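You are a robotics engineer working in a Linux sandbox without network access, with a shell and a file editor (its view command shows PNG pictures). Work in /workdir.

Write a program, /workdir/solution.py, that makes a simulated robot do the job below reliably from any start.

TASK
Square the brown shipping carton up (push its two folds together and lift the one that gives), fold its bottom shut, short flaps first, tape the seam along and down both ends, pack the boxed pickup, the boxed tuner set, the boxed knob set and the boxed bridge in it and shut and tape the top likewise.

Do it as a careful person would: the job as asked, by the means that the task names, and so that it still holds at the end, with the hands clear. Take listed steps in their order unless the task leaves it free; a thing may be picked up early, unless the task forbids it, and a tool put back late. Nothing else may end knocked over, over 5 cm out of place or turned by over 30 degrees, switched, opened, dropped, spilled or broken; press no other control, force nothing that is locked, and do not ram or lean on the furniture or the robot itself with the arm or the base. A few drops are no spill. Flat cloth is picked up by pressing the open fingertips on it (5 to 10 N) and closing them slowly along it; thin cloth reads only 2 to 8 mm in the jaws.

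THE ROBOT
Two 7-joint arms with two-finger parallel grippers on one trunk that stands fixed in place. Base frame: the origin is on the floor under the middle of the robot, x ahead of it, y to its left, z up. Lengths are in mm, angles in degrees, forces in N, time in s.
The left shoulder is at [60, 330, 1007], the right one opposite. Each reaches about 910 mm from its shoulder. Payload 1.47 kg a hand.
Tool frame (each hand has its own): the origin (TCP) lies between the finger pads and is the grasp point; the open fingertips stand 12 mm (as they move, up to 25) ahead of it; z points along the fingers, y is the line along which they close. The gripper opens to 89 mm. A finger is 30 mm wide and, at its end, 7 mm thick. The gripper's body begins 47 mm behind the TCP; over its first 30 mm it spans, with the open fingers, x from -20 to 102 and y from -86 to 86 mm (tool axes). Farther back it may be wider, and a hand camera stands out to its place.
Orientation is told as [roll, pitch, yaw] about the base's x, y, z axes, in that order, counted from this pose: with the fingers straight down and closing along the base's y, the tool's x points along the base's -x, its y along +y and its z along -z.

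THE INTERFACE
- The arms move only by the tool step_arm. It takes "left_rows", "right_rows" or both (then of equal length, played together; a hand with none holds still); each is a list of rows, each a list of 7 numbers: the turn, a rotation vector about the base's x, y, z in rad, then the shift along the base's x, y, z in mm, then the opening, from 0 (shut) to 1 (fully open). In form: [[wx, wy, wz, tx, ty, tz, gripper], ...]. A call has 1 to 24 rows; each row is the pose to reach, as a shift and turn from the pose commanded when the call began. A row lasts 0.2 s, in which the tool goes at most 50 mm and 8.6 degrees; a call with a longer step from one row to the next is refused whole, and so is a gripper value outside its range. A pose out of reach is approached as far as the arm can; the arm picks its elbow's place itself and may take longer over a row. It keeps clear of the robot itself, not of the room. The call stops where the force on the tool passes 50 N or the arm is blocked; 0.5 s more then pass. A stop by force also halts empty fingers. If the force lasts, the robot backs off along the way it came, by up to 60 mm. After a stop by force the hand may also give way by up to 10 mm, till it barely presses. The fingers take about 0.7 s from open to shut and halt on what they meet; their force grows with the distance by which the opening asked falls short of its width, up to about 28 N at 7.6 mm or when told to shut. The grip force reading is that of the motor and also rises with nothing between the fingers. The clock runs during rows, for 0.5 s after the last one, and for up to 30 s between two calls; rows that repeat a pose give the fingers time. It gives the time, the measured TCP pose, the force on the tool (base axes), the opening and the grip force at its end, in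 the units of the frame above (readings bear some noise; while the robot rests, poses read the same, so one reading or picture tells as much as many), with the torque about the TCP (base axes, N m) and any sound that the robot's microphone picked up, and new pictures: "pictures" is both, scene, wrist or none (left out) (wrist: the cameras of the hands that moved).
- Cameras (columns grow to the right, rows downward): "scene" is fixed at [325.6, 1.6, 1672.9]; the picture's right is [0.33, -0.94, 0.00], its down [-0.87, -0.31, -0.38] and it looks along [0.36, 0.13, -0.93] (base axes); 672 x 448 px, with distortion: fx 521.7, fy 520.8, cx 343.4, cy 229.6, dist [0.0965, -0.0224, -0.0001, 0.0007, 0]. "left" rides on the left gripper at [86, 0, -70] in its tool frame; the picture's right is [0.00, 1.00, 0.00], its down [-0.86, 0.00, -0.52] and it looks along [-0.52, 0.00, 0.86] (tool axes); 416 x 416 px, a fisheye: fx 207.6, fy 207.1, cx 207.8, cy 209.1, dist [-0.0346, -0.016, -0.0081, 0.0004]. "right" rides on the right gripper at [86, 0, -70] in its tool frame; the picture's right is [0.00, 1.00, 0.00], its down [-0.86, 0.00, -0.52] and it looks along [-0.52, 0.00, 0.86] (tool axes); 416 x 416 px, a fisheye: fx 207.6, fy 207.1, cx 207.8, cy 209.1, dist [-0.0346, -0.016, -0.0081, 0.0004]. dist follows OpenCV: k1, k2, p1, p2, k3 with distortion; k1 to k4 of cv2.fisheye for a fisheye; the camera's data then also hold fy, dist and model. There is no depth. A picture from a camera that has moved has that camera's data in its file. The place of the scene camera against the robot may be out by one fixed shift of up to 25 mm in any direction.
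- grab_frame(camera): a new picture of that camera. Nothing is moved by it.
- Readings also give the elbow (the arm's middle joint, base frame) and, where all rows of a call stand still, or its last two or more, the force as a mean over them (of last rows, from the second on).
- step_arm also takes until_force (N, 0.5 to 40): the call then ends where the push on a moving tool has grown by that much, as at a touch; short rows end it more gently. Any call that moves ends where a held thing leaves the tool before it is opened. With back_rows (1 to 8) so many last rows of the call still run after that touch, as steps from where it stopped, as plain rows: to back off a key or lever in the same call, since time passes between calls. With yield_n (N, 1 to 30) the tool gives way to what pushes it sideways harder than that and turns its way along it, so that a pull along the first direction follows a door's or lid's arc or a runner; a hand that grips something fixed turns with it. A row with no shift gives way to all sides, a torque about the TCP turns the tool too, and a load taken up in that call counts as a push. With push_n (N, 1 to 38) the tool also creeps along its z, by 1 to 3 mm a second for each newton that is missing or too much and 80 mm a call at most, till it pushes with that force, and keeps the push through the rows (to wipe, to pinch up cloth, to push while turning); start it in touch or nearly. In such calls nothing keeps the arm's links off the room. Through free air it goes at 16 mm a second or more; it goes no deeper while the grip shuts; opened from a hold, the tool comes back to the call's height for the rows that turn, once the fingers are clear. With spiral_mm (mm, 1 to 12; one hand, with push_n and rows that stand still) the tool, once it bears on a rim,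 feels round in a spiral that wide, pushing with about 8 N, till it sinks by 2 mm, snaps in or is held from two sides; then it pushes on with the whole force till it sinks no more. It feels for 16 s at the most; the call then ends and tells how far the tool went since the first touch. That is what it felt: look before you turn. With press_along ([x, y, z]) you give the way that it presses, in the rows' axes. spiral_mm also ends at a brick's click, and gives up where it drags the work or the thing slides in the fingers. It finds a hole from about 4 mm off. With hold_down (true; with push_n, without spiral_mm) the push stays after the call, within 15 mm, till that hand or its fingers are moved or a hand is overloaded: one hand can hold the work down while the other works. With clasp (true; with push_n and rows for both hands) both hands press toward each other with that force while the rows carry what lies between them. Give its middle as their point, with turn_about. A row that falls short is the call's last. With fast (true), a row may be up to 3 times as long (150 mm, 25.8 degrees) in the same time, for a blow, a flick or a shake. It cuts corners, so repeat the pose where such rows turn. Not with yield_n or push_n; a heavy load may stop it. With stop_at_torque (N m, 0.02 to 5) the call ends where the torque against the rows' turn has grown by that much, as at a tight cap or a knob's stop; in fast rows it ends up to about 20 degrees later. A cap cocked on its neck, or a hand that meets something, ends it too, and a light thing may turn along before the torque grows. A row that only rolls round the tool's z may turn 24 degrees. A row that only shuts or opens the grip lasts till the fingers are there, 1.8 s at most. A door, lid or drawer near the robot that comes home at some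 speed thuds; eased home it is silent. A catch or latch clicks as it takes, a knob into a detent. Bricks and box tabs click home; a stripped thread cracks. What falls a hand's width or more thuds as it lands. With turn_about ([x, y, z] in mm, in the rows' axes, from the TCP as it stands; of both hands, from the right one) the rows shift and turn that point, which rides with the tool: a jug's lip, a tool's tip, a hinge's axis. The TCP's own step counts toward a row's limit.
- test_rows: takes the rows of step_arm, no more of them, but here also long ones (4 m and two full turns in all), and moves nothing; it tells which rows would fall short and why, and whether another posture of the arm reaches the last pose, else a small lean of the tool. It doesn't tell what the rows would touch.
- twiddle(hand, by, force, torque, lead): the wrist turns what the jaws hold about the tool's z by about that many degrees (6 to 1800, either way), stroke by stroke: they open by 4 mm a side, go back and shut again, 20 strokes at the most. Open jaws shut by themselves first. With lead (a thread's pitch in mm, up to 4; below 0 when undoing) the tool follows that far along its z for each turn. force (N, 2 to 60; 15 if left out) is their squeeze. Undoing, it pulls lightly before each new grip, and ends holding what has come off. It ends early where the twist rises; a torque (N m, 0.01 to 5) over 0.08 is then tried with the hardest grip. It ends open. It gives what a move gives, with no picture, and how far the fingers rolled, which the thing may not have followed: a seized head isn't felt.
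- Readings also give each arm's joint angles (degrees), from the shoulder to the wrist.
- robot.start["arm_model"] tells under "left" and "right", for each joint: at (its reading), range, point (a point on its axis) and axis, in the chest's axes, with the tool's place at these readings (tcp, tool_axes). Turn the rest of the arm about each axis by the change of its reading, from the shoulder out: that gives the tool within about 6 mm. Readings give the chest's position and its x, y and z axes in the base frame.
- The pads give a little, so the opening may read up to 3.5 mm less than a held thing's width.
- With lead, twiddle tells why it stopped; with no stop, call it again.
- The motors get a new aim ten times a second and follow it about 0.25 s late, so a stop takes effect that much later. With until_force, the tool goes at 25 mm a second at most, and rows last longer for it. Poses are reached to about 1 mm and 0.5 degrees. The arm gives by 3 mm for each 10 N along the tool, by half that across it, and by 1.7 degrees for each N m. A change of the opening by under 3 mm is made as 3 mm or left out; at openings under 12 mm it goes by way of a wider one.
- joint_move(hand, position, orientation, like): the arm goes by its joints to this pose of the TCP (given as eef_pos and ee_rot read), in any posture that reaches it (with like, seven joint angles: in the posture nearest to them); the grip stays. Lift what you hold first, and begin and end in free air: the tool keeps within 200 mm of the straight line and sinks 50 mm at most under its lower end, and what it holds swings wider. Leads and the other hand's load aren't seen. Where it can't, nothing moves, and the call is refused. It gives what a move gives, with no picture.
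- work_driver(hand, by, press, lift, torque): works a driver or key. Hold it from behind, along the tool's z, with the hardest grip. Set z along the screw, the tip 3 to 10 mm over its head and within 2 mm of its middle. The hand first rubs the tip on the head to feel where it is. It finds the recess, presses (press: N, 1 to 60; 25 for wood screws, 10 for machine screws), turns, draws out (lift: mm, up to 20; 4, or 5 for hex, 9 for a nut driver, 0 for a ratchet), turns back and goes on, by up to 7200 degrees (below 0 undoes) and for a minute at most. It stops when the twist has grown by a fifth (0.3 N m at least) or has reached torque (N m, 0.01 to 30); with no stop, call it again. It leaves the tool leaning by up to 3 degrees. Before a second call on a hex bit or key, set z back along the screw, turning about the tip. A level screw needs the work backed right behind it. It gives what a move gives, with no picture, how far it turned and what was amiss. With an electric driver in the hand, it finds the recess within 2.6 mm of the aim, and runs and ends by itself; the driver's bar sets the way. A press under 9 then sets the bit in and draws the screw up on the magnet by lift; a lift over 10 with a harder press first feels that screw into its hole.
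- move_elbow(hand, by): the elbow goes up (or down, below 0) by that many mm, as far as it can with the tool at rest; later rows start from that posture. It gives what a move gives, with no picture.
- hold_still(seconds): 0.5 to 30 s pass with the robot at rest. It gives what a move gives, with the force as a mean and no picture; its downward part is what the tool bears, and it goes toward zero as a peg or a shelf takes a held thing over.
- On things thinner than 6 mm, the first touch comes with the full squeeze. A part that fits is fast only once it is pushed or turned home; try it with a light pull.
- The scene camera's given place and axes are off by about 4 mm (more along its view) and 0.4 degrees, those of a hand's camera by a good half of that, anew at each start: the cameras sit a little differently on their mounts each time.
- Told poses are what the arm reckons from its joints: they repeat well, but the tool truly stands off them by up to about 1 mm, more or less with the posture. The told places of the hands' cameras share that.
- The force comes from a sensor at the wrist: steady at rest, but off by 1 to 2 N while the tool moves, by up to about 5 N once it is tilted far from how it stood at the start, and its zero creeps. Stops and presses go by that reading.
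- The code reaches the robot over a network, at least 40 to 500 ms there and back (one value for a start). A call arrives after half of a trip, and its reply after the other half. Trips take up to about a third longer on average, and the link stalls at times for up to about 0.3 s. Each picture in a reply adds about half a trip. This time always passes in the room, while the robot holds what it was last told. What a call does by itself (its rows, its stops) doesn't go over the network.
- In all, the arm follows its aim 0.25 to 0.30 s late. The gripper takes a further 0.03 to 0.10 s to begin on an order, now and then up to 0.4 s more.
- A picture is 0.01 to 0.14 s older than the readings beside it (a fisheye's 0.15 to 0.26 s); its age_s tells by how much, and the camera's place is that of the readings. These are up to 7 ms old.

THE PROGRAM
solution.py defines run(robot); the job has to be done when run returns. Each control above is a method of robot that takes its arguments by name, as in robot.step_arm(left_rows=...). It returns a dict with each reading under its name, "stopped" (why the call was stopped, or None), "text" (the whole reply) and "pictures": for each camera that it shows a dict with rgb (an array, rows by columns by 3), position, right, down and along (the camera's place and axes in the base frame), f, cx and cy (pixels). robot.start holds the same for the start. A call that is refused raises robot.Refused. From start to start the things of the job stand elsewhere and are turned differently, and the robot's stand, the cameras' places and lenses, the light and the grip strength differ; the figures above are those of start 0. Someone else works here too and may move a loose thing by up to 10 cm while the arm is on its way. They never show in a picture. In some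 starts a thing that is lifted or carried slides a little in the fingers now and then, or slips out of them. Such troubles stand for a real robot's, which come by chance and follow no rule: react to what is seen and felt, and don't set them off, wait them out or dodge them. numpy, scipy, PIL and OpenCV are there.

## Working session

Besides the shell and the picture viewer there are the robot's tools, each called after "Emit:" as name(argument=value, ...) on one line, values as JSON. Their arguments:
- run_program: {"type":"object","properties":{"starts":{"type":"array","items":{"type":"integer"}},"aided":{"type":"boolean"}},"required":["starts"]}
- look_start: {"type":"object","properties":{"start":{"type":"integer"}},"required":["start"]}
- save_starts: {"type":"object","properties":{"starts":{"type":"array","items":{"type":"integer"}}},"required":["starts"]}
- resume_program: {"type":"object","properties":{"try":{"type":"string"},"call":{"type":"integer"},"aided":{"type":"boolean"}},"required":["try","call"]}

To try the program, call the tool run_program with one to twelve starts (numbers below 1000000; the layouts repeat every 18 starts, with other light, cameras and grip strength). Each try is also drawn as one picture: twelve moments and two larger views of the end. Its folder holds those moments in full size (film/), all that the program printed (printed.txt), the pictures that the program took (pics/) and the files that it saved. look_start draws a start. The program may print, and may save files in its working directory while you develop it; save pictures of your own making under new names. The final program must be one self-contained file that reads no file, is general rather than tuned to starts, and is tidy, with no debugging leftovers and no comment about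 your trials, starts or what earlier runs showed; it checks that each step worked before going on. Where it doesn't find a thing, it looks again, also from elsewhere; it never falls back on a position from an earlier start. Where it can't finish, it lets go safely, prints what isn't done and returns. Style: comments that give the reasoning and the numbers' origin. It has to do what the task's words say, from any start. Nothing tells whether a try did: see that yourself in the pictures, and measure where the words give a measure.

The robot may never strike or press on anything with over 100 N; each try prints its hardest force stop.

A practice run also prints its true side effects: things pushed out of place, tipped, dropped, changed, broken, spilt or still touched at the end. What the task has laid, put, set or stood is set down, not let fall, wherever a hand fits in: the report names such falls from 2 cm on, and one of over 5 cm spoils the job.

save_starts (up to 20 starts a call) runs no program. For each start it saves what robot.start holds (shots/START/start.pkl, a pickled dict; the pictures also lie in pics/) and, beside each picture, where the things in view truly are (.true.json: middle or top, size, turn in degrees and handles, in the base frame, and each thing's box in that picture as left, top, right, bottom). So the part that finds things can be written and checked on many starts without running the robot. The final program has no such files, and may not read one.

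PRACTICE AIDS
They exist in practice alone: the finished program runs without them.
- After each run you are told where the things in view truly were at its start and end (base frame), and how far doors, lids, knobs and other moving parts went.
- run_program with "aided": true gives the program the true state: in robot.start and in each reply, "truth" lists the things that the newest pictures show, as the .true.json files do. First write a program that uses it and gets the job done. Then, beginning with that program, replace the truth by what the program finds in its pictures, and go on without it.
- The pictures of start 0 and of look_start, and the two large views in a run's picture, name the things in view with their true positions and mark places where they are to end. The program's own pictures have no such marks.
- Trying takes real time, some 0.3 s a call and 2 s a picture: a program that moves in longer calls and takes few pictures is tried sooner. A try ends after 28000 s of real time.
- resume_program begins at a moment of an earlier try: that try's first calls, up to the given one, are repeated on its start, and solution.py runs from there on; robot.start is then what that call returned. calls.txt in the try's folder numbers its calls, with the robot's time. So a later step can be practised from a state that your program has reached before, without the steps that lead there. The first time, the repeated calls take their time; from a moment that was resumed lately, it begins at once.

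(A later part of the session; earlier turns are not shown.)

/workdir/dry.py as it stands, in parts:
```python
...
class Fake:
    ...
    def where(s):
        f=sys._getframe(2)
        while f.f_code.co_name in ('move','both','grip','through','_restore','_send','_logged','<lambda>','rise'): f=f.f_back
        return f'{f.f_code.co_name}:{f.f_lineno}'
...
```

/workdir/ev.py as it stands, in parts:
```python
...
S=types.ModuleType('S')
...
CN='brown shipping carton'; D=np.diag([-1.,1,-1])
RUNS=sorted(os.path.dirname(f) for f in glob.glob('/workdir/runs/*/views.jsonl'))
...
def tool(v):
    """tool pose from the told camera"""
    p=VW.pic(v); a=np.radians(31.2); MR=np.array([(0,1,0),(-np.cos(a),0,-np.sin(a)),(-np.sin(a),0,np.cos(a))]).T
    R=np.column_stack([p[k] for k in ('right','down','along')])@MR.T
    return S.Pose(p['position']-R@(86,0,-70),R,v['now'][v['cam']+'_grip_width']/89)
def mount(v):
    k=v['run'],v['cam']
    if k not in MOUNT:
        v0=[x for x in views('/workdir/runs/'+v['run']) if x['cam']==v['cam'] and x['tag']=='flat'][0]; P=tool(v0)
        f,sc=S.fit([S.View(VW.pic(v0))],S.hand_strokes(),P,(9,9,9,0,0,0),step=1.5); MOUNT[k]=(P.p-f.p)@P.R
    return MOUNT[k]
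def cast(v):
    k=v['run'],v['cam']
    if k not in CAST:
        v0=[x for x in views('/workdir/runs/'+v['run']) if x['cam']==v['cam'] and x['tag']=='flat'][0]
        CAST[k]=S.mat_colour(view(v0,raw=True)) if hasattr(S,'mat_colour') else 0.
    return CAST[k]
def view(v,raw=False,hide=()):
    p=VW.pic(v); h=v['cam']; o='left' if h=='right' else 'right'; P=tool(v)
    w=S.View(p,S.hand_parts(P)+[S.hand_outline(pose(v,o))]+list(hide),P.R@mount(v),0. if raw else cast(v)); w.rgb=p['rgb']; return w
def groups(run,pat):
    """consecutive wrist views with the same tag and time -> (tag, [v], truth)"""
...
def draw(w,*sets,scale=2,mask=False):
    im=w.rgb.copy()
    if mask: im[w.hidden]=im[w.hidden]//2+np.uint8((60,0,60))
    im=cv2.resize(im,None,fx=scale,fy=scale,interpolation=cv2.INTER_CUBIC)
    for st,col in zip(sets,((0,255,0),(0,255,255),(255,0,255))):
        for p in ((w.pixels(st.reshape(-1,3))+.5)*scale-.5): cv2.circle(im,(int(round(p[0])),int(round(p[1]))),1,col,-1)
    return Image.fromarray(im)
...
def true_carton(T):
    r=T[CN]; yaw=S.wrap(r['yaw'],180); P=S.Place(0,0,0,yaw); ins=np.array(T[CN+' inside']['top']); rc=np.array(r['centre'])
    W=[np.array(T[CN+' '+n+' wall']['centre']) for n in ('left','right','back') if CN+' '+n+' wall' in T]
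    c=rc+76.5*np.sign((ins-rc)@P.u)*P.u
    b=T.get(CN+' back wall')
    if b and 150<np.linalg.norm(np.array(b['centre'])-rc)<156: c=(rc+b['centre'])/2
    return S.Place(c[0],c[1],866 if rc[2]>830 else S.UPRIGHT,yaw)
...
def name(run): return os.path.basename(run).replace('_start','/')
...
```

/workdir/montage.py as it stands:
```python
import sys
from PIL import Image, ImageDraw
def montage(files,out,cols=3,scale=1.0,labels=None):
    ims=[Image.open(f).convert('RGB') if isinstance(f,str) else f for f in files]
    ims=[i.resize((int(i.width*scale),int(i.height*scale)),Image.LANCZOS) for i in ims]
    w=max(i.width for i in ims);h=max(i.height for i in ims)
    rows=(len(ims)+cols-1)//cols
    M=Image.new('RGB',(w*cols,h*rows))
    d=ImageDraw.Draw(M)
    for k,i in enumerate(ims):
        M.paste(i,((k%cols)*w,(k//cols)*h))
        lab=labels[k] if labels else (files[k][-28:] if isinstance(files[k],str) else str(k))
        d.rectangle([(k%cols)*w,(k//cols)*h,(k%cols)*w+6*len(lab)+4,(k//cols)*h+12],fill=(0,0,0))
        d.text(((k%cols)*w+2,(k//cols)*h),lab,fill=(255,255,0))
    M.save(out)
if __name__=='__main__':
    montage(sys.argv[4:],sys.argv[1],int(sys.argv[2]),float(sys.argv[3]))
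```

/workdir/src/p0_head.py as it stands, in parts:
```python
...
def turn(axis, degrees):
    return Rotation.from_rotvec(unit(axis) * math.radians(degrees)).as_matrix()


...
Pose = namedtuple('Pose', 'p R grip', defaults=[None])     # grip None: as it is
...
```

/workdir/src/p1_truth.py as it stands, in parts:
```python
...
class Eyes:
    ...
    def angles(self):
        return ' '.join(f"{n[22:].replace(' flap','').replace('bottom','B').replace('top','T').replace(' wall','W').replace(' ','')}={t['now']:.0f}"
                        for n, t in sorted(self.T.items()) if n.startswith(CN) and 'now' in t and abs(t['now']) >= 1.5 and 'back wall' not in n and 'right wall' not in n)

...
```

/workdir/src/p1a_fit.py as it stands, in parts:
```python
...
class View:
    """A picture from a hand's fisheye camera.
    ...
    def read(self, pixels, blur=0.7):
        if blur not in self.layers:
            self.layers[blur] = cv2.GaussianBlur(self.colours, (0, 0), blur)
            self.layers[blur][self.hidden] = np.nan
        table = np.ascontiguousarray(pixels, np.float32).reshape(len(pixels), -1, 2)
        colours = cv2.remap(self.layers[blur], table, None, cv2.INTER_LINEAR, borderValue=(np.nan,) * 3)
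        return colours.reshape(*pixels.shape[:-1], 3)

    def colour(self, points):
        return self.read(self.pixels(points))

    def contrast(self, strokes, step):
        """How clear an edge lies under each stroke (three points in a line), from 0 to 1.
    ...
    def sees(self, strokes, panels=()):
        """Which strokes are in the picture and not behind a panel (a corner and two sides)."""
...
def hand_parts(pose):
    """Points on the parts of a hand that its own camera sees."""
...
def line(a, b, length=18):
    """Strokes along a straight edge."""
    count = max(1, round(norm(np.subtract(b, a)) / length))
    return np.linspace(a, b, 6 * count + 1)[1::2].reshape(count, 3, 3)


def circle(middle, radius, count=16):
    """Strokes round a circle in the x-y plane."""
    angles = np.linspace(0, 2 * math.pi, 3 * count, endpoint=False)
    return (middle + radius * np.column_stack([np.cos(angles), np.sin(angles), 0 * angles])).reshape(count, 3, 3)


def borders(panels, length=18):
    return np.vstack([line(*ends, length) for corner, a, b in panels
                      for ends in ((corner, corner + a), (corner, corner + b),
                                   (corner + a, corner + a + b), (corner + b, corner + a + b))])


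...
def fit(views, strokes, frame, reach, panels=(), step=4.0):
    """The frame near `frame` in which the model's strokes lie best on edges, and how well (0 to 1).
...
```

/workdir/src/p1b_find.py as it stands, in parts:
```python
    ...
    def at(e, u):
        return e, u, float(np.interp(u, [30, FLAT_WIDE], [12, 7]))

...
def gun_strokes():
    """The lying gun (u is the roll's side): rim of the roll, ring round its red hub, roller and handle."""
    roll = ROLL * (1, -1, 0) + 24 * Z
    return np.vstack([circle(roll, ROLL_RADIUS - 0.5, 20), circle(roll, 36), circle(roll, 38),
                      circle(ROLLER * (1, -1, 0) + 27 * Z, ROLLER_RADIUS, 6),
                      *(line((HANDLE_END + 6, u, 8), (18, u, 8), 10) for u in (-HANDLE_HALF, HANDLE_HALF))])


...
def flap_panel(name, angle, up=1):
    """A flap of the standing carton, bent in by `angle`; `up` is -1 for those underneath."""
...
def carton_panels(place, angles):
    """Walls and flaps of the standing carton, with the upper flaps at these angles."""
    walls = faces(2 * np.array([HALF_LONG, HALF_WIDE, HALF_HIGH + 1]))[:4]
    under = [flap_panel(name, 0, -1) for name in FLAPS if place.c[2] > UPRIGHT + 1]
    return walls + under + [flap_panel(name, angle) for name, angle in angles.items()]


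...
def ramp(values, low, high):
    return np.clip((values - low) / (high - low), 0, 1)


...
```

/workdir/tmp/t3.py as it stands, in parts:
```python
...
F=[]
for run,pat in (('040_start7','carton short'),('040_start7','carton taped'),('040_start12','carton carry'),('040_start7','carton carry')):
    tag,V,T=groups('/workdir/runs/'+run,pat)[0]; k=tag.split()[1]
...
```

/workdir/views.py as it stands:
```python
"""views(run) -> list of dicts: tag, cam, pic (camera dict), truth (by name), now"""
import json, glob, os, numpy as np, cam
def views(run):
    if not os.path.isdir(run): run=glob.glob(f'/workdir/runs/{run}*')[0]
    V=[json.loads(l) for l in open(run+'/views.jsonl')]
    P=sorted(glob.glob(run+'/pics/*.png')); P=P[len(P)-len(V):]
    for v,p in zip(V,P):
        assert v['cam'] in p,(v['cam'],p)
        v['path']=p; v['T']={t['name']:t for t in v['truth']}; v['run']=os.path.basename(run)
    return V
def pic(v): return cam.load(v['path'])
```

View /workdir/tmp/a.png

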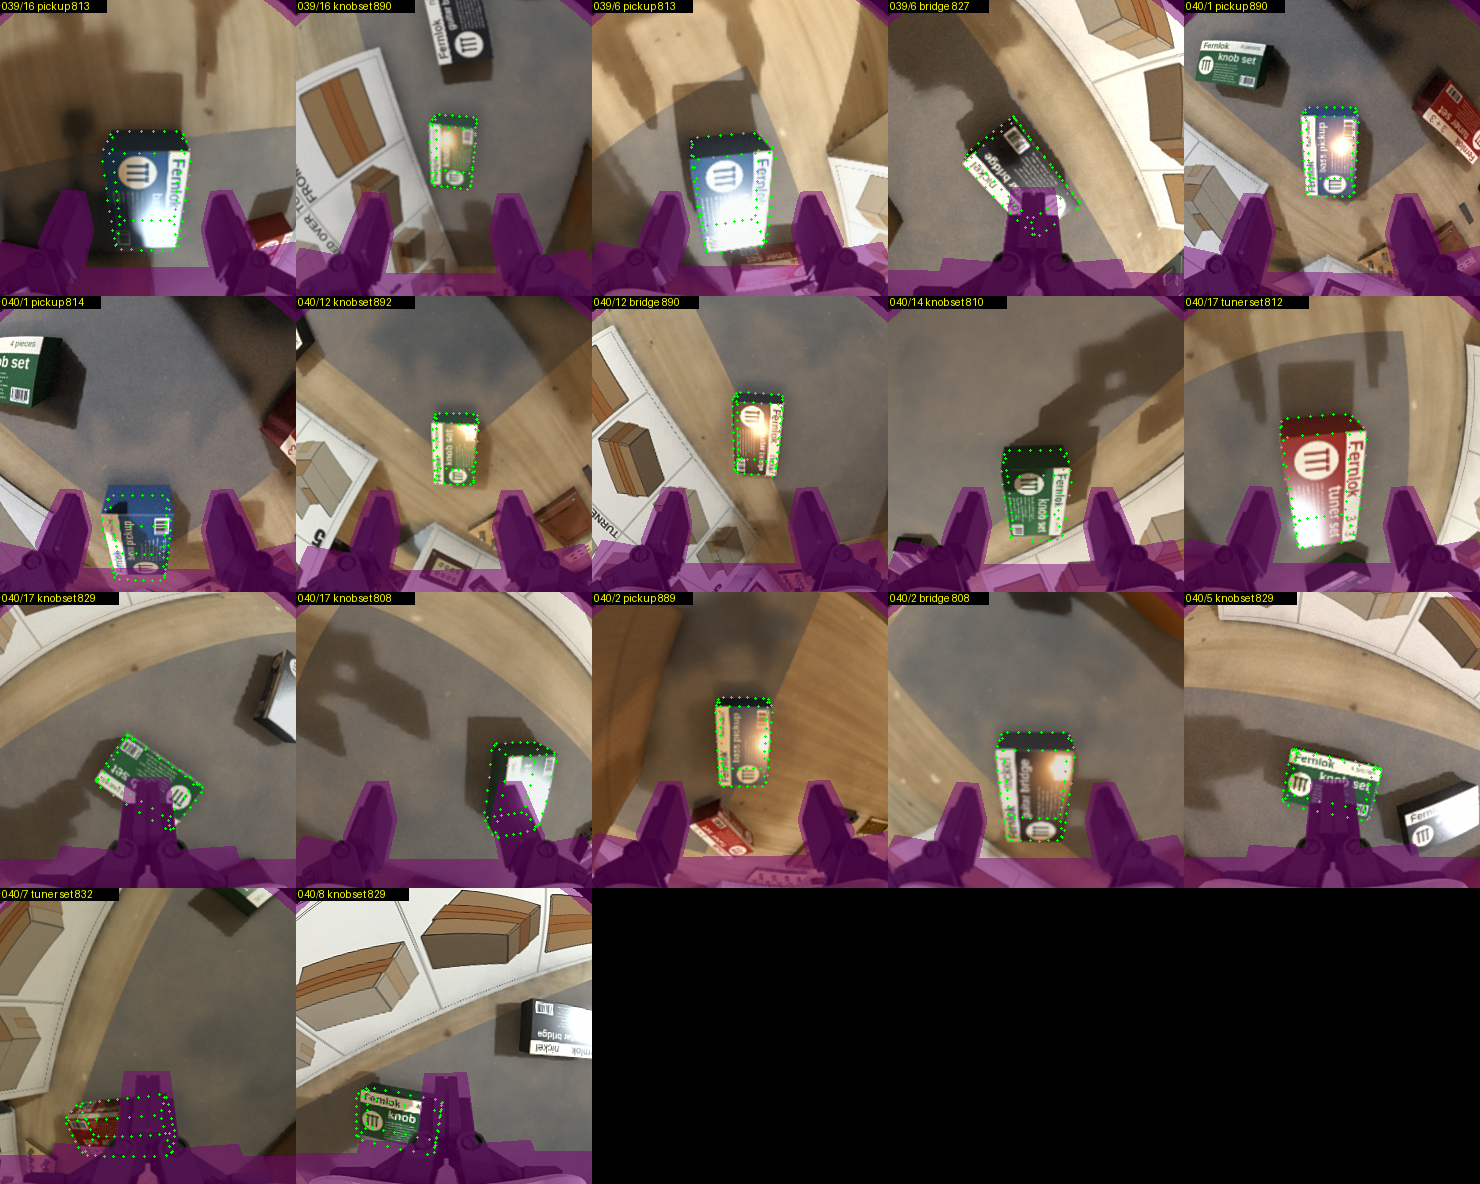

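```bash
cd /workdir && cat >> ev.py <<'E'
def true_seat(v,T):
    t=T['red tape gun']; p,R=tool(v)[:2]
    C=R.T@(np.array(t['centre'])-p); H=R.T@(np.array(t['handles'][0])-p)
    d=np.degrees(np.arctan2((C-H)[2],(C-H)[0])); Rg=S.turn(S.Y,-d); return S.Pose(C-Rg@(42,C[1],0),Rg),d
E
cat > tmp/t13.py <<'E'
from ev import *
np.set_printoptions(precision=1,suppress=True,linewidth=250,sign=' ')
ims=[];L=[]
for run in ['040_start1','040_start5']:
    for tag,V,T in groups('/workdir/runs/'+run,'gun held.*')[:3]:
        v=V[0]; w=view(v); P=tool(v); seat,d=true_seat(v,T)
        st=S.gun_strokes()*(1,-1,-1)
        ims.append(draw(w,P.p+(seat.p+st@seat.R.T)@P.R.T,scale=1,mask=True)); L.append(f'{run} {tag} {seat.p} {d:.1f}')
montage(ims,'tmp/a.png',3,labels=L)
E
./py tmp/t13.py
```

```text
(no output)
```

View /workdir/tmp/a.png

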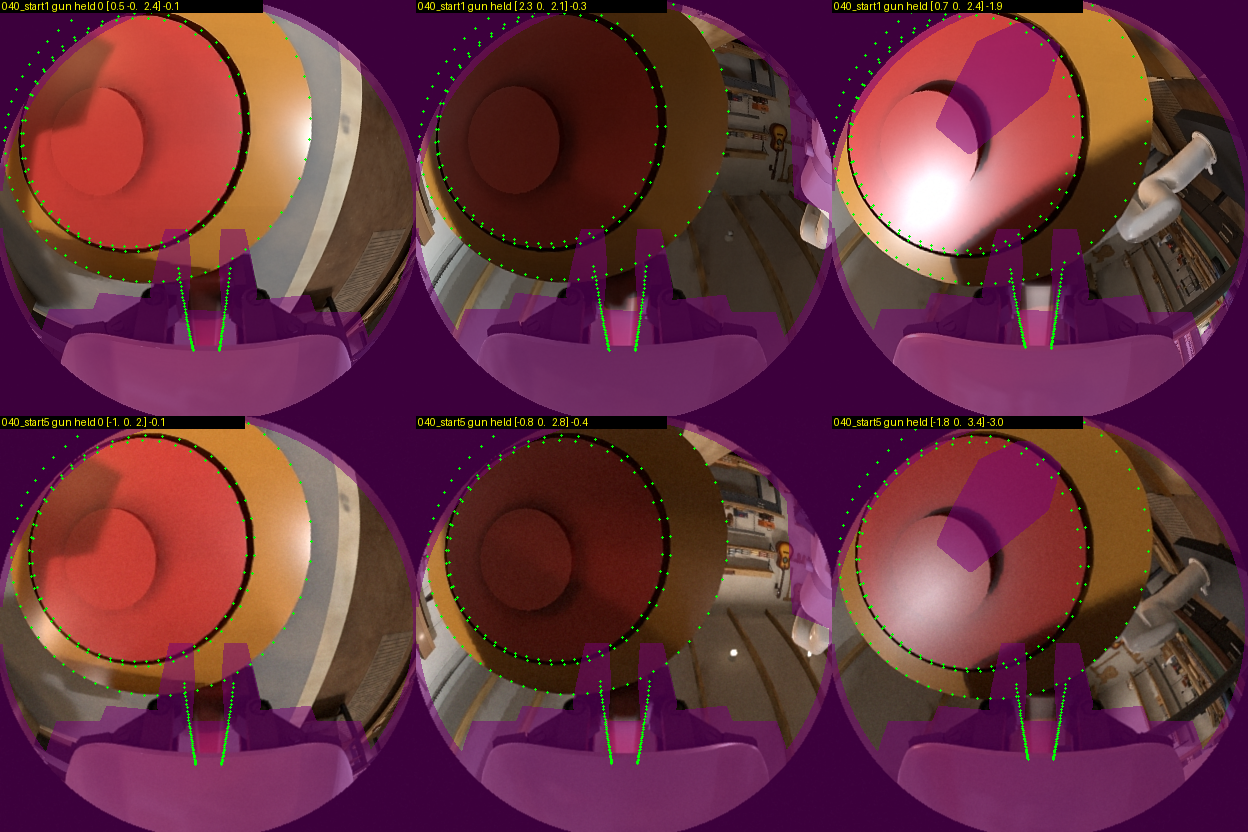

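```bash
cd /workdir && cat > tmp/t14.py <<'E'
from ev import *
np.set_printoptions(precision=1,suppress=True,linewidth=250,sign=' ')
DATA=[]
for run in RUNS[6:]:
    for tag,V,T in groups(run,'gun held.*'):
        v=V[0]; P=tool(v); w=S.View(VW.pic(v),S.hand_parts(P),P.R@mount(v),cast(v)); seat,d=true_seat(v,T)
        DATA.append((run,tag,w,P,seat,d))
HUB=S.ROLL-24*S.Z
# model check: best radius / height for each circle at the true seat
for r0,z0 in ((35.5,0),(38,0),(54.5,0),(12,-3)):
    best=[]
    for r in np.arange(r0-1.5,r0+1.6,.5):
        for z in np.arange(z0-2,z0+2.1,1):
          for dx in (-2,-1,0):
            st=S.circle(HUB+(dx,0,z),r,24)
            best.append((np.mean([np.nanmean(w.contrast(P.p+(s.p+st@s.R.T)@P.R.T,.5)) for _,_,w,P,s,d in DATA[::4]]),r,z,dx))
    print(r0,np.array(sorted(best)[-3:]).round(2).tolist())
st=np.vstack([S.circle(np.zeros(3),r,24) for r in (35.7,37.8,54.5)])
E=[]
for run,tag,w,P,seat,d in DATA:
    t0=time.time()
    f,sc=S.fit([w],st,(P.p+P.R@(HUB+2*S.Z),P.R),(8,2,4,0,8,0),step=2)
    R=P.R.T@f.R; p=(f.p-P.p)@P.R-R@HUB
    e=np.r_[p-seat.p,np.degrees(np.arctan2(R[2,0],R[0,0]))-d,(p+R@S.ROLLER)-(seat.p+seat.R@S.ROLLER),sc]
    if tag.endswith('0'): e0=e
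    else: E.append([*e,*(e-e0)[:7]])
    if abs(e[6])>4 or sc<.45: print(name(run),tag,seat.p,round(d,1),e,round(time.time()-t0,2))
E=np.array(E); print(len(E),'mean',E.mean(0),'\nsd',E.std(0),'\nmax',np.abs(E).max(0),E[:,7].min())
print('true seats',np.array([[*s.p,d] for _,t,_,_,s,d in DATA if t[-1]!='0']).std(0),np.abs([[*s.p,d] for _,t,_,_,s,d in DATA]).max(0))
E
./py tmp/t14.py
```

```text
35.5 [[0.67, 37.0, -1.0, 0.0], [0.69, 36.5, -2.0, 0.0], [0.7, 37.0, -2.0, 0.0]]
38 [[0.7, 37.0, -2.0, 0.0], [0.71, 38.0, -1.0, 0.0], [0.71, 37.5, -1.0, -1.0]]
54.5 [[0.59, 54.0, -2.0, 0.0], [0.59, 53.5, -2.0, 0.0], [0.6, 54.5, -1.0, 0.0]]
12 [[0.22, 13.5, -1.0, -1.0], [0.23, 13.5, -2.0, 0.0], [0.24, 13.5, -1.0, 0.0]]
039/6 gun held [-0.6  0.   3. ] 1.5 [-0.2 -0.2 -1.4 -0.9 -0.1 -0.2 -4.2  0.7] 0.05
040/14 gun held [ 0.7 -0.   3.7] 0.9 [ 0.3 -0.5 -1.9 -0.9  0.4 -0.5 -4.8  0.7] 0.05
040/14 gun held [ 0.2  0.   3.1] -1.6 [ 0.6  0.5 -1.7 -0.7  0.5  0.5 -4.   0.7] 0.05
040/14 gun held [-0.4  0.   2. ] 0.9 [ 0.6 -0.5 -1.7 -0.9  0.7 -0.5 -4.5  0.7] 0.04
040/14 gun held [-2.4  0.   2.5] -3.6 [-1.3  1.  -7.1  4.2 -1.   1.   6.4  0.6] 0.04
040/2 gun held [ 2.1  0.   1.4] -1.5 [-1.3  0.5 -1.9 -0.8 -1.4  0.5 -4.5  0.6] 0.06
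040/2 gun held 0 [ 2.3  0.   2. ] -0.3 [-0.8  0.2 -2.8 -0.4 -0.8  0.2 -4.   0.7] 0.06
040/2 gun held [ 4.1 -0.   2.3] -0.7 [-2.6 -0.3 -1.8 -0.9 -2.6 -0.3 -4.7  0.6] 0.05
040/2 gun held [ 3.5  0.   1.7] -0.6 [-1.7  0.5 -2.3 -0.7 -1.7  0.5 -4.5  0.6] 0.05
43 mean [-0.2  0.3 -1.6 -0.1 -0.2  0.3 -2.1  0.7 -0.1  0.2 -0.1 -0.  -0.1  0.2 -0.3] 
sd [ 0.9  0.6  1.2  0.9  0.9  0.6  2.   0.   1.1  0.6  1.3  1.   1.1  0.7  2.4] 
max [ 2.8  1.3  7.1  4.2  2.8  1.3  6.4  0.7  3.1  1.5  6.1  4.8  3.1  1.5  9.3] 0.5909609421491364
true seats [ 1.5  0.   0.8  1.3] [ 4.1  0.   3.7  3.6]
```

```bash
cd /workdir && cat >> ev.py <<'E'
def true_flaps(T,place):
    end='bottom' if place.c[2]>830 else 'top'; F={}
    for n in ('left','right','front','back'):
        t=T.get(f'{CN} {n} {end} flap')
        if t:
            d=(np.array(t['pivot'])-place.c)@place.R
            F[('far' if d[0]>0 else 'near') if abs(d[0])>abs(d[1]) else ('left' if d[1]>0 else 'right')]=t['now']
    return {k:F.get(k,np.nan) for k in S.FLAPS}
E
cat > tmp/t15.py <<'E'
from ev import *
np.set_printoptions(precision=0,suppress=True,linewidth=250,sign=' ')
A={'open':(0,0),'short':(60,0),'long':(88,48),'taped':(90,90),'pack':(0,0)}
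def scan(W,place,angles,n):
    others=[(place.c+place.R@c,place.R@a,place.R@b) for c,a,b in S.carton_panels(place,{k:v for k,v in angles.items() if k!=n})]
    tried=np.arange(-40,131,2); sc=[]
    st=[]
    for a in tried:
        c,al,up=S.flap_panel(n,a)
        st.append(np.vstack([S.line(c+up,c+up+al,15),S.line(c+.3*up,c+up,13),S.line(c+al+.3*up,c+al+up,13)]))
    st=place.c+np.array(st)@place.R.T
    tot=0;cnt=0
    for w in W:
        seen=w.sees(st.reshape(-1,3,3),others).reshape(st.shape[:2])
        tot=tot+np.where(seen,np.nan_to_num(w.contrast(st,1.5)),0.2).sum(1); cnt+=seen.shape[1]
    sc=tot/cnt
    return tried[np.argmax(sc)],sc.max()
R={}
for run in RUNS[6:]:
    for tag,V,T in groups(run,'carton (open|short|long|taped|pack)'):
        k=tag.split()[1]; t=true_carton(T); W=[view(v) for v in V]; t0=time.time(); F=true_flaps(T,t)
        ang=dict(far=A[k][0],near=A[k][0],left=A[k][1],right=A[k][1])
        r=[scan(W,t,ang,n) for n in S.FLAPS]
        R.setdefault(k+('B' if t.c[2]>830 else 'T'),[]).append([*F.values(),*[a-F[n] for (a,s),n in zip(r,S.FLAPS)],*[100*s for a,s in r]])
print(time.time()-t0)
for k,a in R.items():
    a=np.array(a); print(k,len(a),'true',np.nanmin(a,0)[:4],np.nanmax(a,0)[:4],'err',np.nanmin(a,0)[4:8],np.nanmax(a,0)[4:8],'bad',(np.abs(a[:,4:8])>6).sum(0),'score',a.min(0)[8:],a.mean(0)[8:])
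E
./py tmp/t15.py
```

```text
0.055757761001586914
openB 12 true [ 0.  0.  0.  0.] [ 0.  0.  0.  0.] err [-2. -2. -2. -4.] [ 2.  2.  0.  2.] bad [ 0  0  0  0] score [ 45.  36.  47.  48.] [ 54.  46.  53.  55.]
shortB 12 true [64. 64. -2. -1.] [67. 66. -0.  0.] err [-69. -72.  -2.  -2.] [ 1.  0.  2.  2.] bad [ 5  9  0  0] score [ 33.  32.  45.  41.] [ 38.  34.  48.  46.]
longB 12 true [ 88.  88.  43.  51.] [ 89.  89.  47.  52.] err [ -74. -121.   -2.   -7.] [-62.  -3.   2.   2.] bad [ 12  10   0   1] score [ 31.  28.  47.  46.] [ 37.  33.  53.  53.]
tapedB 12 true [ 90.  90.  90.  90.] [ 90.  90.  90.  90.] err [ -66. -124.  -16.  -82.] [-60. -62. -12. -14.] bad [ 12  12  12  12] score [ 34.  28.  38.  42.] [ 44.  34.  41.  49.]
packT 12 true [ 0.  0.  1. -0.] [ 1.  0.  2.  1.] err [-1.  0. -3. -3.] [ 2.  2. -1.  1.] bad [ 0  0  0  0] score [ 48.  42.  45.  46.] [ 52.  47.  54.  51.]
openT 10 true [ 0.  0. -1. -2.] [ 1.  0.  1. -0.] err [ 1.  0. -2. -2.] [ 3.  4.  0.  1.] bad [ 0  0  0  0] score [ 49.  37.  48.  46.] [ 53.  45.  54.  51.]
shortT 10 true [58. 56. -1. -1.] [59. 58.  1. -0.] err [-1. -1. -1. -3.] [ 1.  0.  2.  0.] bad [ 0  0  0  0] score [ 36.  37.  50.  43.] [ 39.  39.  53.  49.]
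longT 10 true [ 88.  88.  42.  51.] [ 89.  89.  44.  52.] err [ -71. -104.   -1.   -1.] [-3. -0.  2.  3.] bad [ 7  5  0  0] score [ 29.  29.  50.  42.] [ 34.  32.  55.  55.]
tapedT 9 true [ 90.  90.  90.  90.] [ 90.  90.  90.  90.] err [ -64. -108.  -14.  -80.] [-60. -62. -10. -14.] bad [ 9  9  9  9] score [ 29.  27.  38.  37.] [ 36.  30.  42.  47.]
```

```bash
cd /workdir && sed -i 's/st.append(np.vstack(\[S.line(c+up,c+up+al,15).*/st.append(S.line(c+up,c+up+al,LEN))/; s/^A=/LEN=float(sys.argv[1]);A=/' tmp/t15.py && ./py tmp/t15.py 15 && ./py tmp/t15.py 48 | grep short; cat > tmp/t16.py <<'E'
from ev import *
ims=[]
for run in ['040_start1','040_start17']:
    G=groups('/workdir/runs/'+run,'carton (short|taped|ends)')
    for tag,V,T in G[:3] if run[-1]=='1' else G[3:]:
        for v in V: ims.append(draw(view(v),scale=1).crop((20,0,396,340)))
montage(ims,'tmp/a.png',4,labels=['']*12)
E
./py tmp/t16.py
```

```text
0.038428306579589844
openB 12 true [ 0.  0.  0.  0.] [ 0.  0.  0.  0.] err [  0. -32.  -2.  -4.] [  2.   2.  82.   2.] bad [ 0  1  1  0] score [ 53.  39.  50.  55.] [ 57.  47.  59.  59.]
shortB 12 true [64. 64. -2. -1.] [67. 66. -0.  0.] err [ -2. -94.  -2.  -2.] [ 2.  4.  2.  2.] bad [ 0  3  0  0] score [ 40.  35.  50.  51.] [ 46.  40.  57.  56.]
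longB 12 true [ 88.  88.  43.  51.] [ 89.  89.  47.  52.] err [-122. -125.   -2.  -16.] [-60. -71.   2.   2.] bad [ 12  12   0   1] score [ 33.  31.  45.  54.] [ 37.  38.  59.  59.]
tapedB 12 true [ 90.  90.  90.  90.] [ 90.  90.  90.  90.] err [ -76. -124. -124. -104.] [-62. -64. -12. -14.] bad [ 12  12  12  12] score [ 39.  33.  38.  44.] [ 43.  39.  42.  52.]
packT 12 true [ 0.  0.  1. -0.] [ 1.  0.  2.  1.] err [ -1. -14.  -3.  -3.] [ 3.  2. -1. 88.] bad [ 0  1  0  2] score [ 50.  41.  48.  50.] [ 55.  49.  59.  54.]
openT 10 true [ 0.  0. -1. -2.] [ 1.  0.  1. -0.] err [  1. -16.  -3.  -3.] [ 2.  2.  0.  0.] bad [ 0  1  0  0] score [ 51.  36.  53.  47.] [ 57.  47.  60.  54.]
shortT 10 true [58. 56. -1. -1.] [59. 58.  1. -0.] err [-1. -2. -1. -4.] [ 1.  0.  1.  0.] bad [ 0  0  0  0] score [ 44.  42.  58.  44.] [ 49.  47.  61.  52.]
longT 10 true [ 88.  88.  42.  51.] [ 89.  89.  44.  52.] err [ -85. -108.   -1.   -1.] [-57. -78.   2.   4.] bad [ 10  10   0   0] score [ 30.  26.  60.  46.] [ 35.  36.  65.  61.]
tapedT 9 true [ 90.  90.  90.  90.] [ 90.  90.  90.  90.] err [ -86. -130.  -16. -102.] [-60. -80. -12. -14.] bad [ 9  9  9  9] score [ 31.  29.  39.  45.] [ 35.  37.  42.  52.]
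shortB 12 true [64. 64. -2. -1.] [67. 66. -0.  0.] err [-63. -96.  -2.  -2.] [ 2.  2.  2.  4.] bad [ 1  4  0  0] score [ 40.  34.  47.  46.] [ 46.  41.  54.  55.]
shortT 10 true [58. 56. -1. -1.] [59. 58.  1. -0.] err [ -1. -74.  -2.  -4.] [ 1.  2.  2. -1.] bad [ 0  3  0  0] score [ 43.  41.  53.  49.] [ 46.  46.  59.  57.]
```

View /workdir/tmp/a.png

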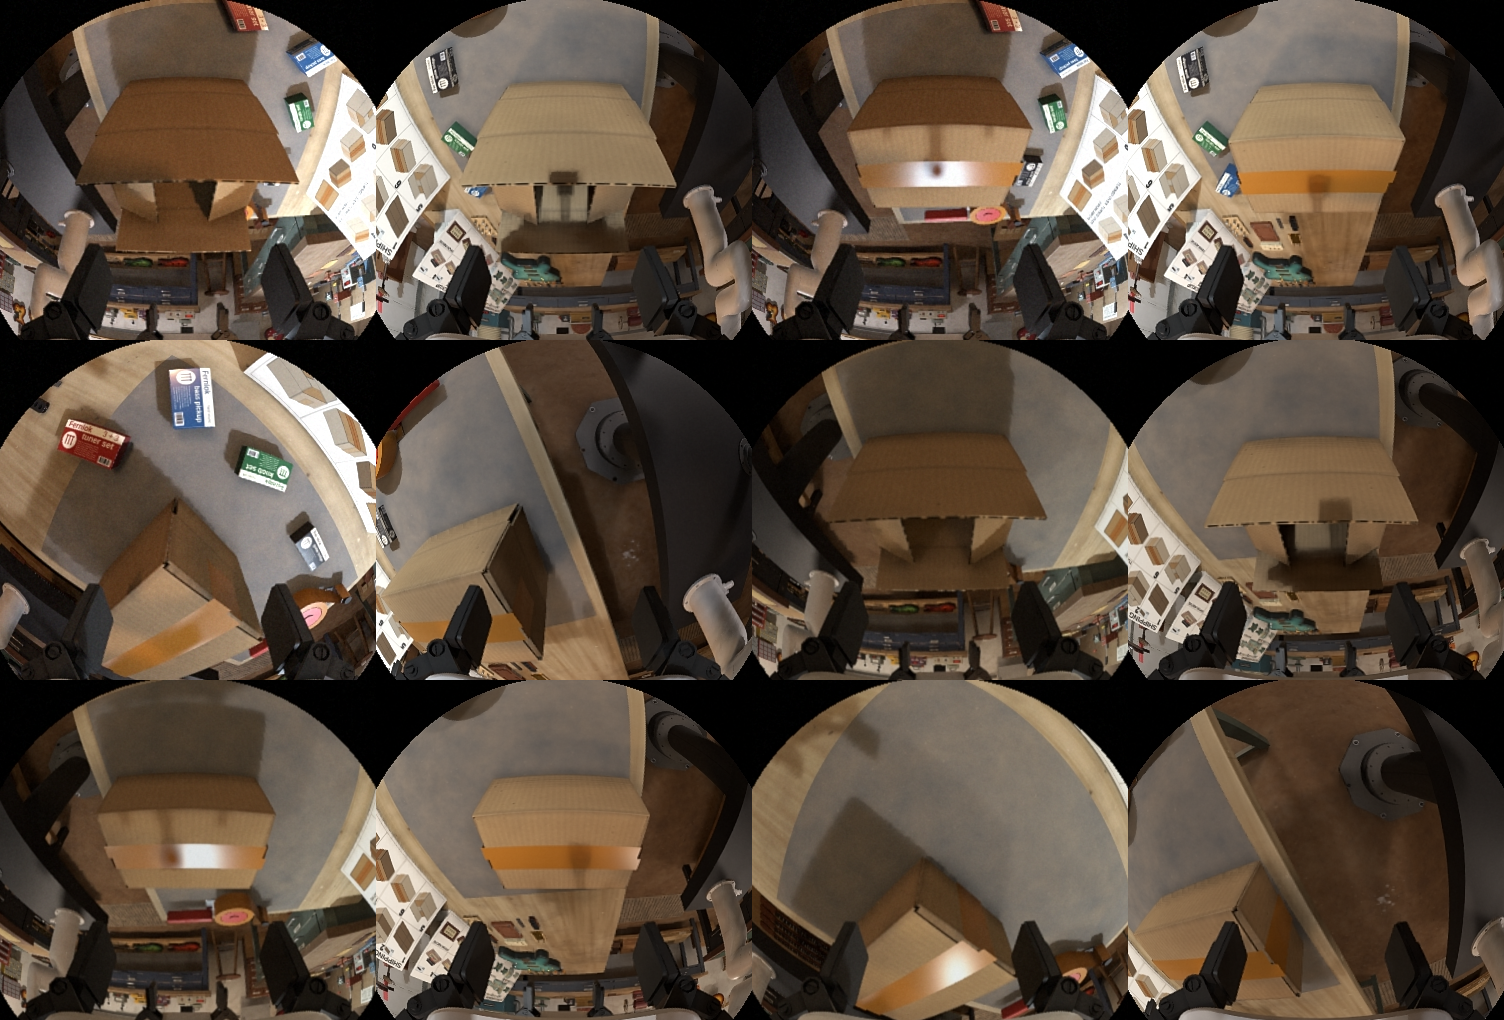

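```bash
cd /workdir && grep -h "far wall" runs/04*/printed.txt | sort | uniq -c; python3 - <<'E'
s=open('tmp/t15.py').read()
s=s.replace("tried=np.arange(-40,131,2)","tried=np.arange(-16,100,2)")
s=s.replace("tot=0;cnt=0","tot=1;cnt=0").replace("tot=tot+np.where(seen,np.nan_to_num(w.contrast(st,1.5)),0.2).sum(1); cnt+=seen.shape[1]","tot=tot*np.where(seen,np.nan_to_num(w.contrast(st,1.5)),0.3).mean(1)").replace("sc=tot/cnt","sc=tot**.5")
s=s.replace("st.append(S.line(c+up,c+up+al,LEN))","st.append(np.vstack([S.line(c+up,c+up+al,LEN),S.line(c+.7*up,c+up,LEN),S.line(c+al+.7*up,c+al+up,LEN)]))")
open('tmp/t15.py','w').write(s)
E
./py tmp/t15.py 12 | grep -v taped; cat > tmp/t17.py <<'E'
from ev import *
np.set_printoptions(precision=2,suppress=True,linewidth=250,sign=' ')
for run in RUNS[6:]:
    for (tag,V,T),(_,V2,_) in zip(groups(run,'carton taped'),groups(run,'carton ends')):
        t=true_carton(T); W=[view(v) for v in V]; W2=[view(v) for v in V2]
        out=[]
        # top: edges
        us=np.arange(-14,15); sc=[]
        for u in us:
            st=np.array([S.line(t.at(-104,u+s*24,S.LID),t.at(104,u+s*24,S.LID),26) for s in (1,-1)])
            sc.append(np.nanmean([w.contrast(st,1) for w in W],axis=(0,1)))
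        sc=np.array(sc); k=sc.mean(1).argmax()
        s=f'{name(run):7s} top u {us[k]:3d} mean {sc[k].mean():.2f} min {sc[k].min():.2f} other {np.median(sc.mean(1)):.2f}'
        for end in (1,-1):
            w=max(W2,key=lambda w:end*(w.at-t.c)@t.e)
            U,D=np.meshgrid(np.arange(-60,61,2.),np.arange(6,70,4.))
            c=w.colour(t.c+np.dstack([0*U+end*S.HALF_LONG,U,S.LID-D])@t.R.T)[...,1]
            inner=np.nanmedian(np.where(np.abs(U)<16,c,np.nan),1); outer=np.nanmedian(np.where(np.abs(U)>32,c,np.nan),1)
            s+=f' | {((inner-outer)[::2]*100).round().tolist()}'.replace('.0','').replace(',','')
        print(s)
E
./py tmp/t17.py 2>/dev/null
```

```text
     18   far wall heard: rip
0.038340091705322266
openB 12 true [ 0.  0.  0.  0.] [ 0.  0.  0.  0.] err [ 0. -8. -2. -4.] [ 2.  0.  0.  2.] bad [ 0  1  0  0] score [ 49.  39.  48.  50.] [ 55.  47.  55.  55.]
shortB 12 true [64. 64. -2. -1.] [67. 66. -0.  0.] err [ -2. -72.  -2.  -2.] [ 2.  2.  2.  2.] bad [ 0  3  0  0] score [ 39.  36.  47.  46.] [ 44.  40.  53.  50.]
longB 12 true [ 88.  88.  43.  51.] [ 89.  89.  47.  52.] err [ -96. -103.   -2.  -16.] [-2.  1.  2.  2.] bad [ 11   9   0   1] score [ 32.  32.  47.  48.] [ 36.  36.  56.  54.]
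packT 12 true [ 0.  0.  1. -0.] [ 1.  0.  2.  1.] err [ 1.  0. -3. -3.] [ 2.  2. -1.  1.] bad [ 0  0  0  0] score [ 49.  40.  47.  46.] [ 54.  47.  56.  51.]
openT 10 true [ 0.  0. -1. -2.] [ 1.  0.  1. -0.] err [ 1.  0. -2. -2.] [ 2.  4.  0.  1.] bad [ 0  0  0  0] score [ 49.  37.  51.  47.] [ 55.  46.  56.  52.]
shortT 10 true [58. 56. -1. -1.] [59. 58.  1. -0.] err [-1. -1. -1. -4.] [ 1.  0.  2.  0.] bad [ 0  0  0  0] score [ 43.  43.  53.  45.] [ 47.  46.  57.  50.]
longT 10 true [ 88.  88.  42.  51.] [ 89.  89.  44.  52.] err [ -71. -104.   -1.   -1.] [-0. -0.  2.  3.] bad [ 2  4  0  0] score [ 33.  32.  53.  38.] [ 36.  36.  59.  56.]
040/1   top u   2 mean 0.64 min 0.53 other 0.17 | [23 10 10 13 14 16 17 12] | [28 19 17 16 14 8 6 6]
040/10  top u  -1 mean 0.61 min 0.52 other 0.19 | [20 12 11 15 14 20 21 13] | [66 17 14 10 8 7 3 2]
040/12  top u   0 mean 0.61 min 0.52 other 0.19 | [42 43 40 35 38 11 0 -0] | [52 47 45 44 46 43 31 4]
040/12  top u  -1 mean 0.58 min 0.47 other 0.17 | [70 37 34 29 28 27 26 24] | [23 14 10 8 6 5 3 4]
040/14  top u  -1 mean 0.54 min 0.28 other 0.20 | [36 14 18 21 20 21 20 12] | [94 76 75 76 73 76 65 14]
040/14  top u  -2 mean 0.47 min 0.31 other 0.22 | [20 15 14 16 18 21 21 18] | [3 -1 -2 -0 -0 25 45 44]
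040/17  top u   0 mean 0.59 min 0.38 other 0.15 | [19 18 15 19 19 18 19 14] | [92 70 69 72 74 78 65 8]
040/17  top u   0 mean 0.53 min 0.34 other 0.16 | [23 22 23 22 23 24 29 26] | [81 75 72 74 71 62 53 51]
040/2   top u   2 mean 0.57 min 0.34 other 0.19 | [43 41 40 39 34 35 30 8] | [74 68 69 67 66 65 62 24]
040/2   top u   2 mean 0.57 min 0.36 other 0.17 | [-10 36 34 32 32 37 42 42] | [67 47 48 48 48 45 44 43]
040/3   top u   0 mean 0.57 min 0.40 other 0.16 | [23 15 12 16 18 21 23 14] | [71 55 54 54 51 50 46 21]
040/3   top u   0 mean 0.56 min 0.39 other 0.20 | [26 23 20 20 18 23 28 30] | [54 49 50 50 45 41 40 33]
040/5   top u  -1 mean 0.55 min 0.43 other 0.19 | [24 37 37 39 40 33 36 32] | [77 84 82 83 83 80 80 43]
040/7   top u   1 mean 0.57 min 0.39 other 0.18 | [7 17 14 14 12 15 17 15] | [100 72 69 72 73 73 63 17]
040/7   top u   1 mean 0.53 min 0.37 other 0.19 | [33 22 22 20 18 22 26 30] | [68 60 58 58 59 44 30 26]
040/8   top u  -1 mean 0.59 min 0.41 other 0.14 | [33 15 14 17 17 19 21 15] | [87 63 63 64 60 63 51 6]
040/8   top u  -1 mean 0.54 min 0.43 other 0.18 | [18 16 17 19 21 22 24 21] | [69 62 60 62 62 47 41 37]
```

```bash
cd /workdir && cat > tmp/t18.py <<'E'
from ev import *
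ims=[]
A={'open':(0,0),'short':(60,0),'long':(88,48),'taped':(90,90),'pack':(0,0)}
exec(open('tmp/t15.py').read().split('R={}')[0].split('A=')[1].split('\n',1)[1]); LEN=12
for run in RUNS[6:]:
    for tag,V,T in groups(run,'carton (short|long)'):
        k=tag.split()[1]; t=true_carton(T); W=[view(v) for v in V]; F=true_flaps(T,t)
        ang=dict(far=A[k][0],near=A[k][0],left=A[k][1],right=A[k][1])
        for n in ('near',) if k=='short' else ('right',):
            a,s=scan(W,t,ang,n)
            if abs(a-F[n])>6:
                for w in W: ims.append(draw(w,t.c+S.borders([S.flap_panel(n,a)],25)@t.R.T,scale=1).crop((30,30,386,320)))
montage(ims,'tmp/a.png',4,labels=['']*12)
E
./py tmp/t18.py
```

```text
(no output)
```

View /workdir/tmp/a.png

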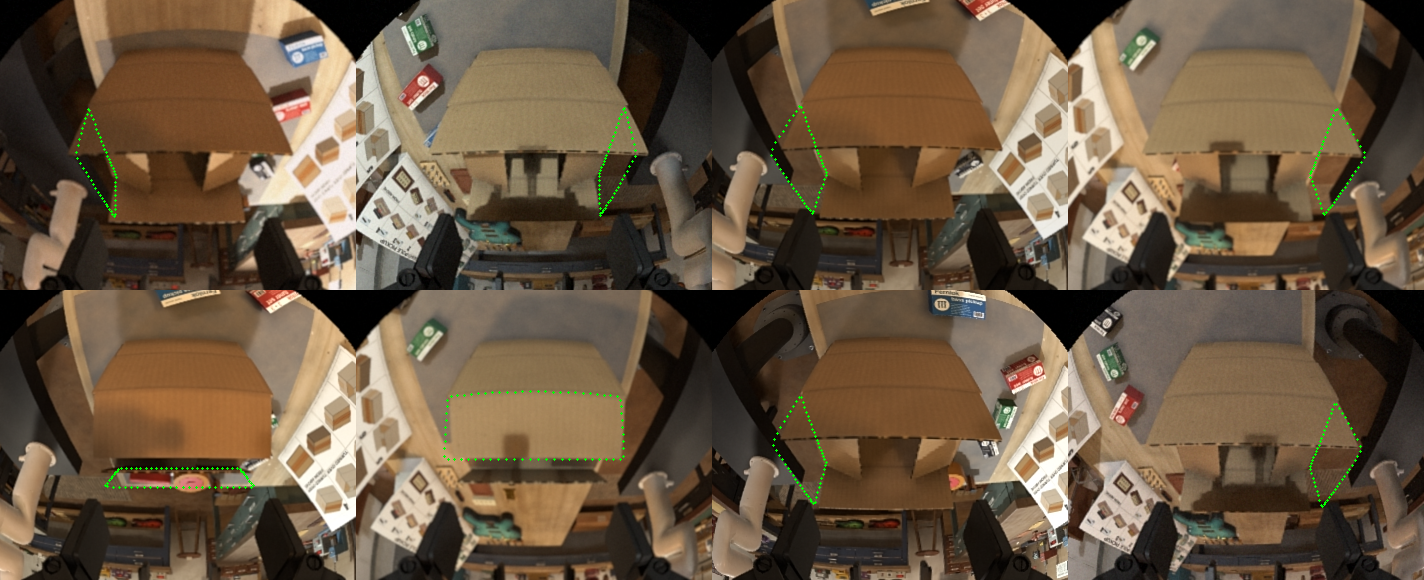

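```bash
cd /workdir && cat > tmp/t15.py <<'E'
from ev import *
np.set_printoptions(precision=0,suppress=True,linewidth=250,sign=' ')
A={'open':(0,0),'short':(60,0),'long':(88,48),'pack':(0,0)}
def scan(W,place,angles,n):
    others=[(place.c+place.R@c,place.R@a,place.R@b) for c,a,b in S.carton_panels(place,{k:v for k,v in angles.items() if k!=n})]
    tried=np.arange(-16,100,2)
    st=place.c+np.array([[S.line(c+k*up,c+k*up+al,12) for k in (1,.85,.6)] for c,al,up in (S.flap_panel(n,a) for a in tried)])@place.R.T
    tot=1
    for w in W:
        seen=w.sees(st.reshape(-1,3,3),others).reshape(st.shape[:3])
        col=w.colour(st[:,1:,:,1]); board=S.ramp(col[...,1],.1,.25)*S.ramp(col[...,0],-1.2,-.8)
        tot=tot*np.where(seen[:,0],np.nan_to_num(w.contrast(st[:,0],1.5)),0.3).mean(1)*np.where(seen[:,1:],board,1).mean((1,2))**P
    sc=tot**.5
    k=np.argmax(sc)
    return tried[k],sc[k],sc[np.abs(tried-tried[k])>14].max()
for P in (1,2):
  R={}
  for run in RUNS[6:]:
    for tag,V,T in groups(run,'carton (open|short|long|pack)'):
        k=tag.split()[1]; t=true_carton(T); W=[view(v) for v in V]; t0=time.time(); F=true_flaps(T,t)
        ang=dict(far=A[k][0],near=A[k][0],left=A[k][1],right=A[k][1])
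        r=[scan(W,t,ang,n) for n in S.FLAPS]
        R.setdefault(k+('B' if t.c[2]>830 else 'T'),[]).append([*F.values(),*[x[0]-F[n] for x,n in zip(r,S.FLAPS)],*[100*x[1] for x in r],*[100*(x[1]-x[2]) for x in r]])
  for k,a in R.items():
    a=np.array(a); print(k,len(a),'err',np.nanmin(a,0)[4:8],np.nanmax(a,0)[4:8],'bad',(np.abs(a[:,4:8])>6).sum(0),'score',a.min(0)[8:12],'margin',a.min(0)[12:],a.mean(0)[12:])
E
./py tmp/t15.py
```

```text
openB 12 err [ 0. -8. -2. -2.] [  2.   2.  84.   2.] bad [ 0  1  5  0] score [ 46.  35.  35.  43.] margin [ 15.  10.   1.   5.] [ 29.  20.   7.  14.]
shortB 12 err [-2. -2. -2. -2.] [  2.   2.  84.   2.] bad [ 0  0  1  0] score [ 42.  35.  38.  42.] margin [ 10.   5.   0.  10.] [ 21.  13.  12.  18.]
longB 12 err [-75. -97.  -2. -11.] [ 8.  8.  2.  0.] bad [ 12  11   0   1] score [ 28.  27.  38.  41.] margin [ 1.  0.  9.  7.] [  3.   4.  22.  15.]
packT 12 err [ -1. -14.  -3.  -3.] [  2.   2.  85.   1.] bad [ 0  1  6  0] score [ 46.  37.  37.  40.] margin [ 25.   7.   1.   0.] [ 31.  18.   8.  12.]
openT 10 err [  1. -16.  -3.  -3.] [  2.   2.  89.   0.] bad [ 0  1  4  0] score [ 47.  32.  38.  40.] margin [ 27.   6.   1.  11.] [ 32.  18.   8.  18.]
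shortT 10 err [-1. -1. -1. -4.] [ 1.  0.  1.  0.] bad [ 0  0  0  0] score [ 47.  44.  38.  39.] margin [ 18.   4.   3.   4.] [ 25.  20.  14.  16.]
longT 10 err [ -57. -104.   -1.   -2.] [ 7.  8.  2.  1.] bad [ 4  4  0  0] score [ 28.  29.  48.  38.] margin [  1.   1.  19.  10.] [  4.   6.  26.  19.]
openB 12 err [ 0. -8. -2. -2.] [  2.   2.  86.   2.] bad [ 0  1  6  0] score [ 40.  28.  27.  34.] margin [ 17.   7.   0.   8.] [ 30.  20.  10.  18.]
shortB 12 err [-2. -2. -2. -2.] [  2.   2.  85.   2.] bad [ 0  0  3  0] score [ 42.  35.  33.  33.] margin [ 11.   5.   3.   7.] [ 22.  14.  14.  21.]
longB 12 err [-75. -87.  -2. -11.] [  8.   8.  51.  44.] bad [ 11  11   1   2] score [ 26.  26.  29.  30.] margin [ 0.  0.  1.  3.] [  3.   4.  18.  10.]
packT 12 err [ -1. -14.  -3.  -3.] [  2.   2.  85.   1.] bad [ 0  1  9  0] score [ 37.  31.  25.  32.] margin [ 20.   9.   1.   3.] [ 30.  16.  13.  16.]
openT 10 err [  1. -16.  -3.  -3.] [  2.   2.  91.   0.] bad [ 0  1  5  0] score [ 37.  20.  27.  32.] margin [ 19.   3.   3.  10.] [ 31.  18.  13.  24.]
shortT 10 err [-1. -1. -1. -4.] [  1.   2.  89.   0.] bad [ 0  0  2  0] score [ 47.  44.  30.  31.] margin [ 21.   6.   5.   0.] [ 27.  22.  12.  21.]
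longT 10 err [ -57. -104.   -1.   -2.] [ 7.  8.  2.  1.] bad [ 4  5  0  0] score [ 26.  27.  34.  31.] margin [ 0.  2.  7.  6.] [  6.   6.  22.  14.]
```

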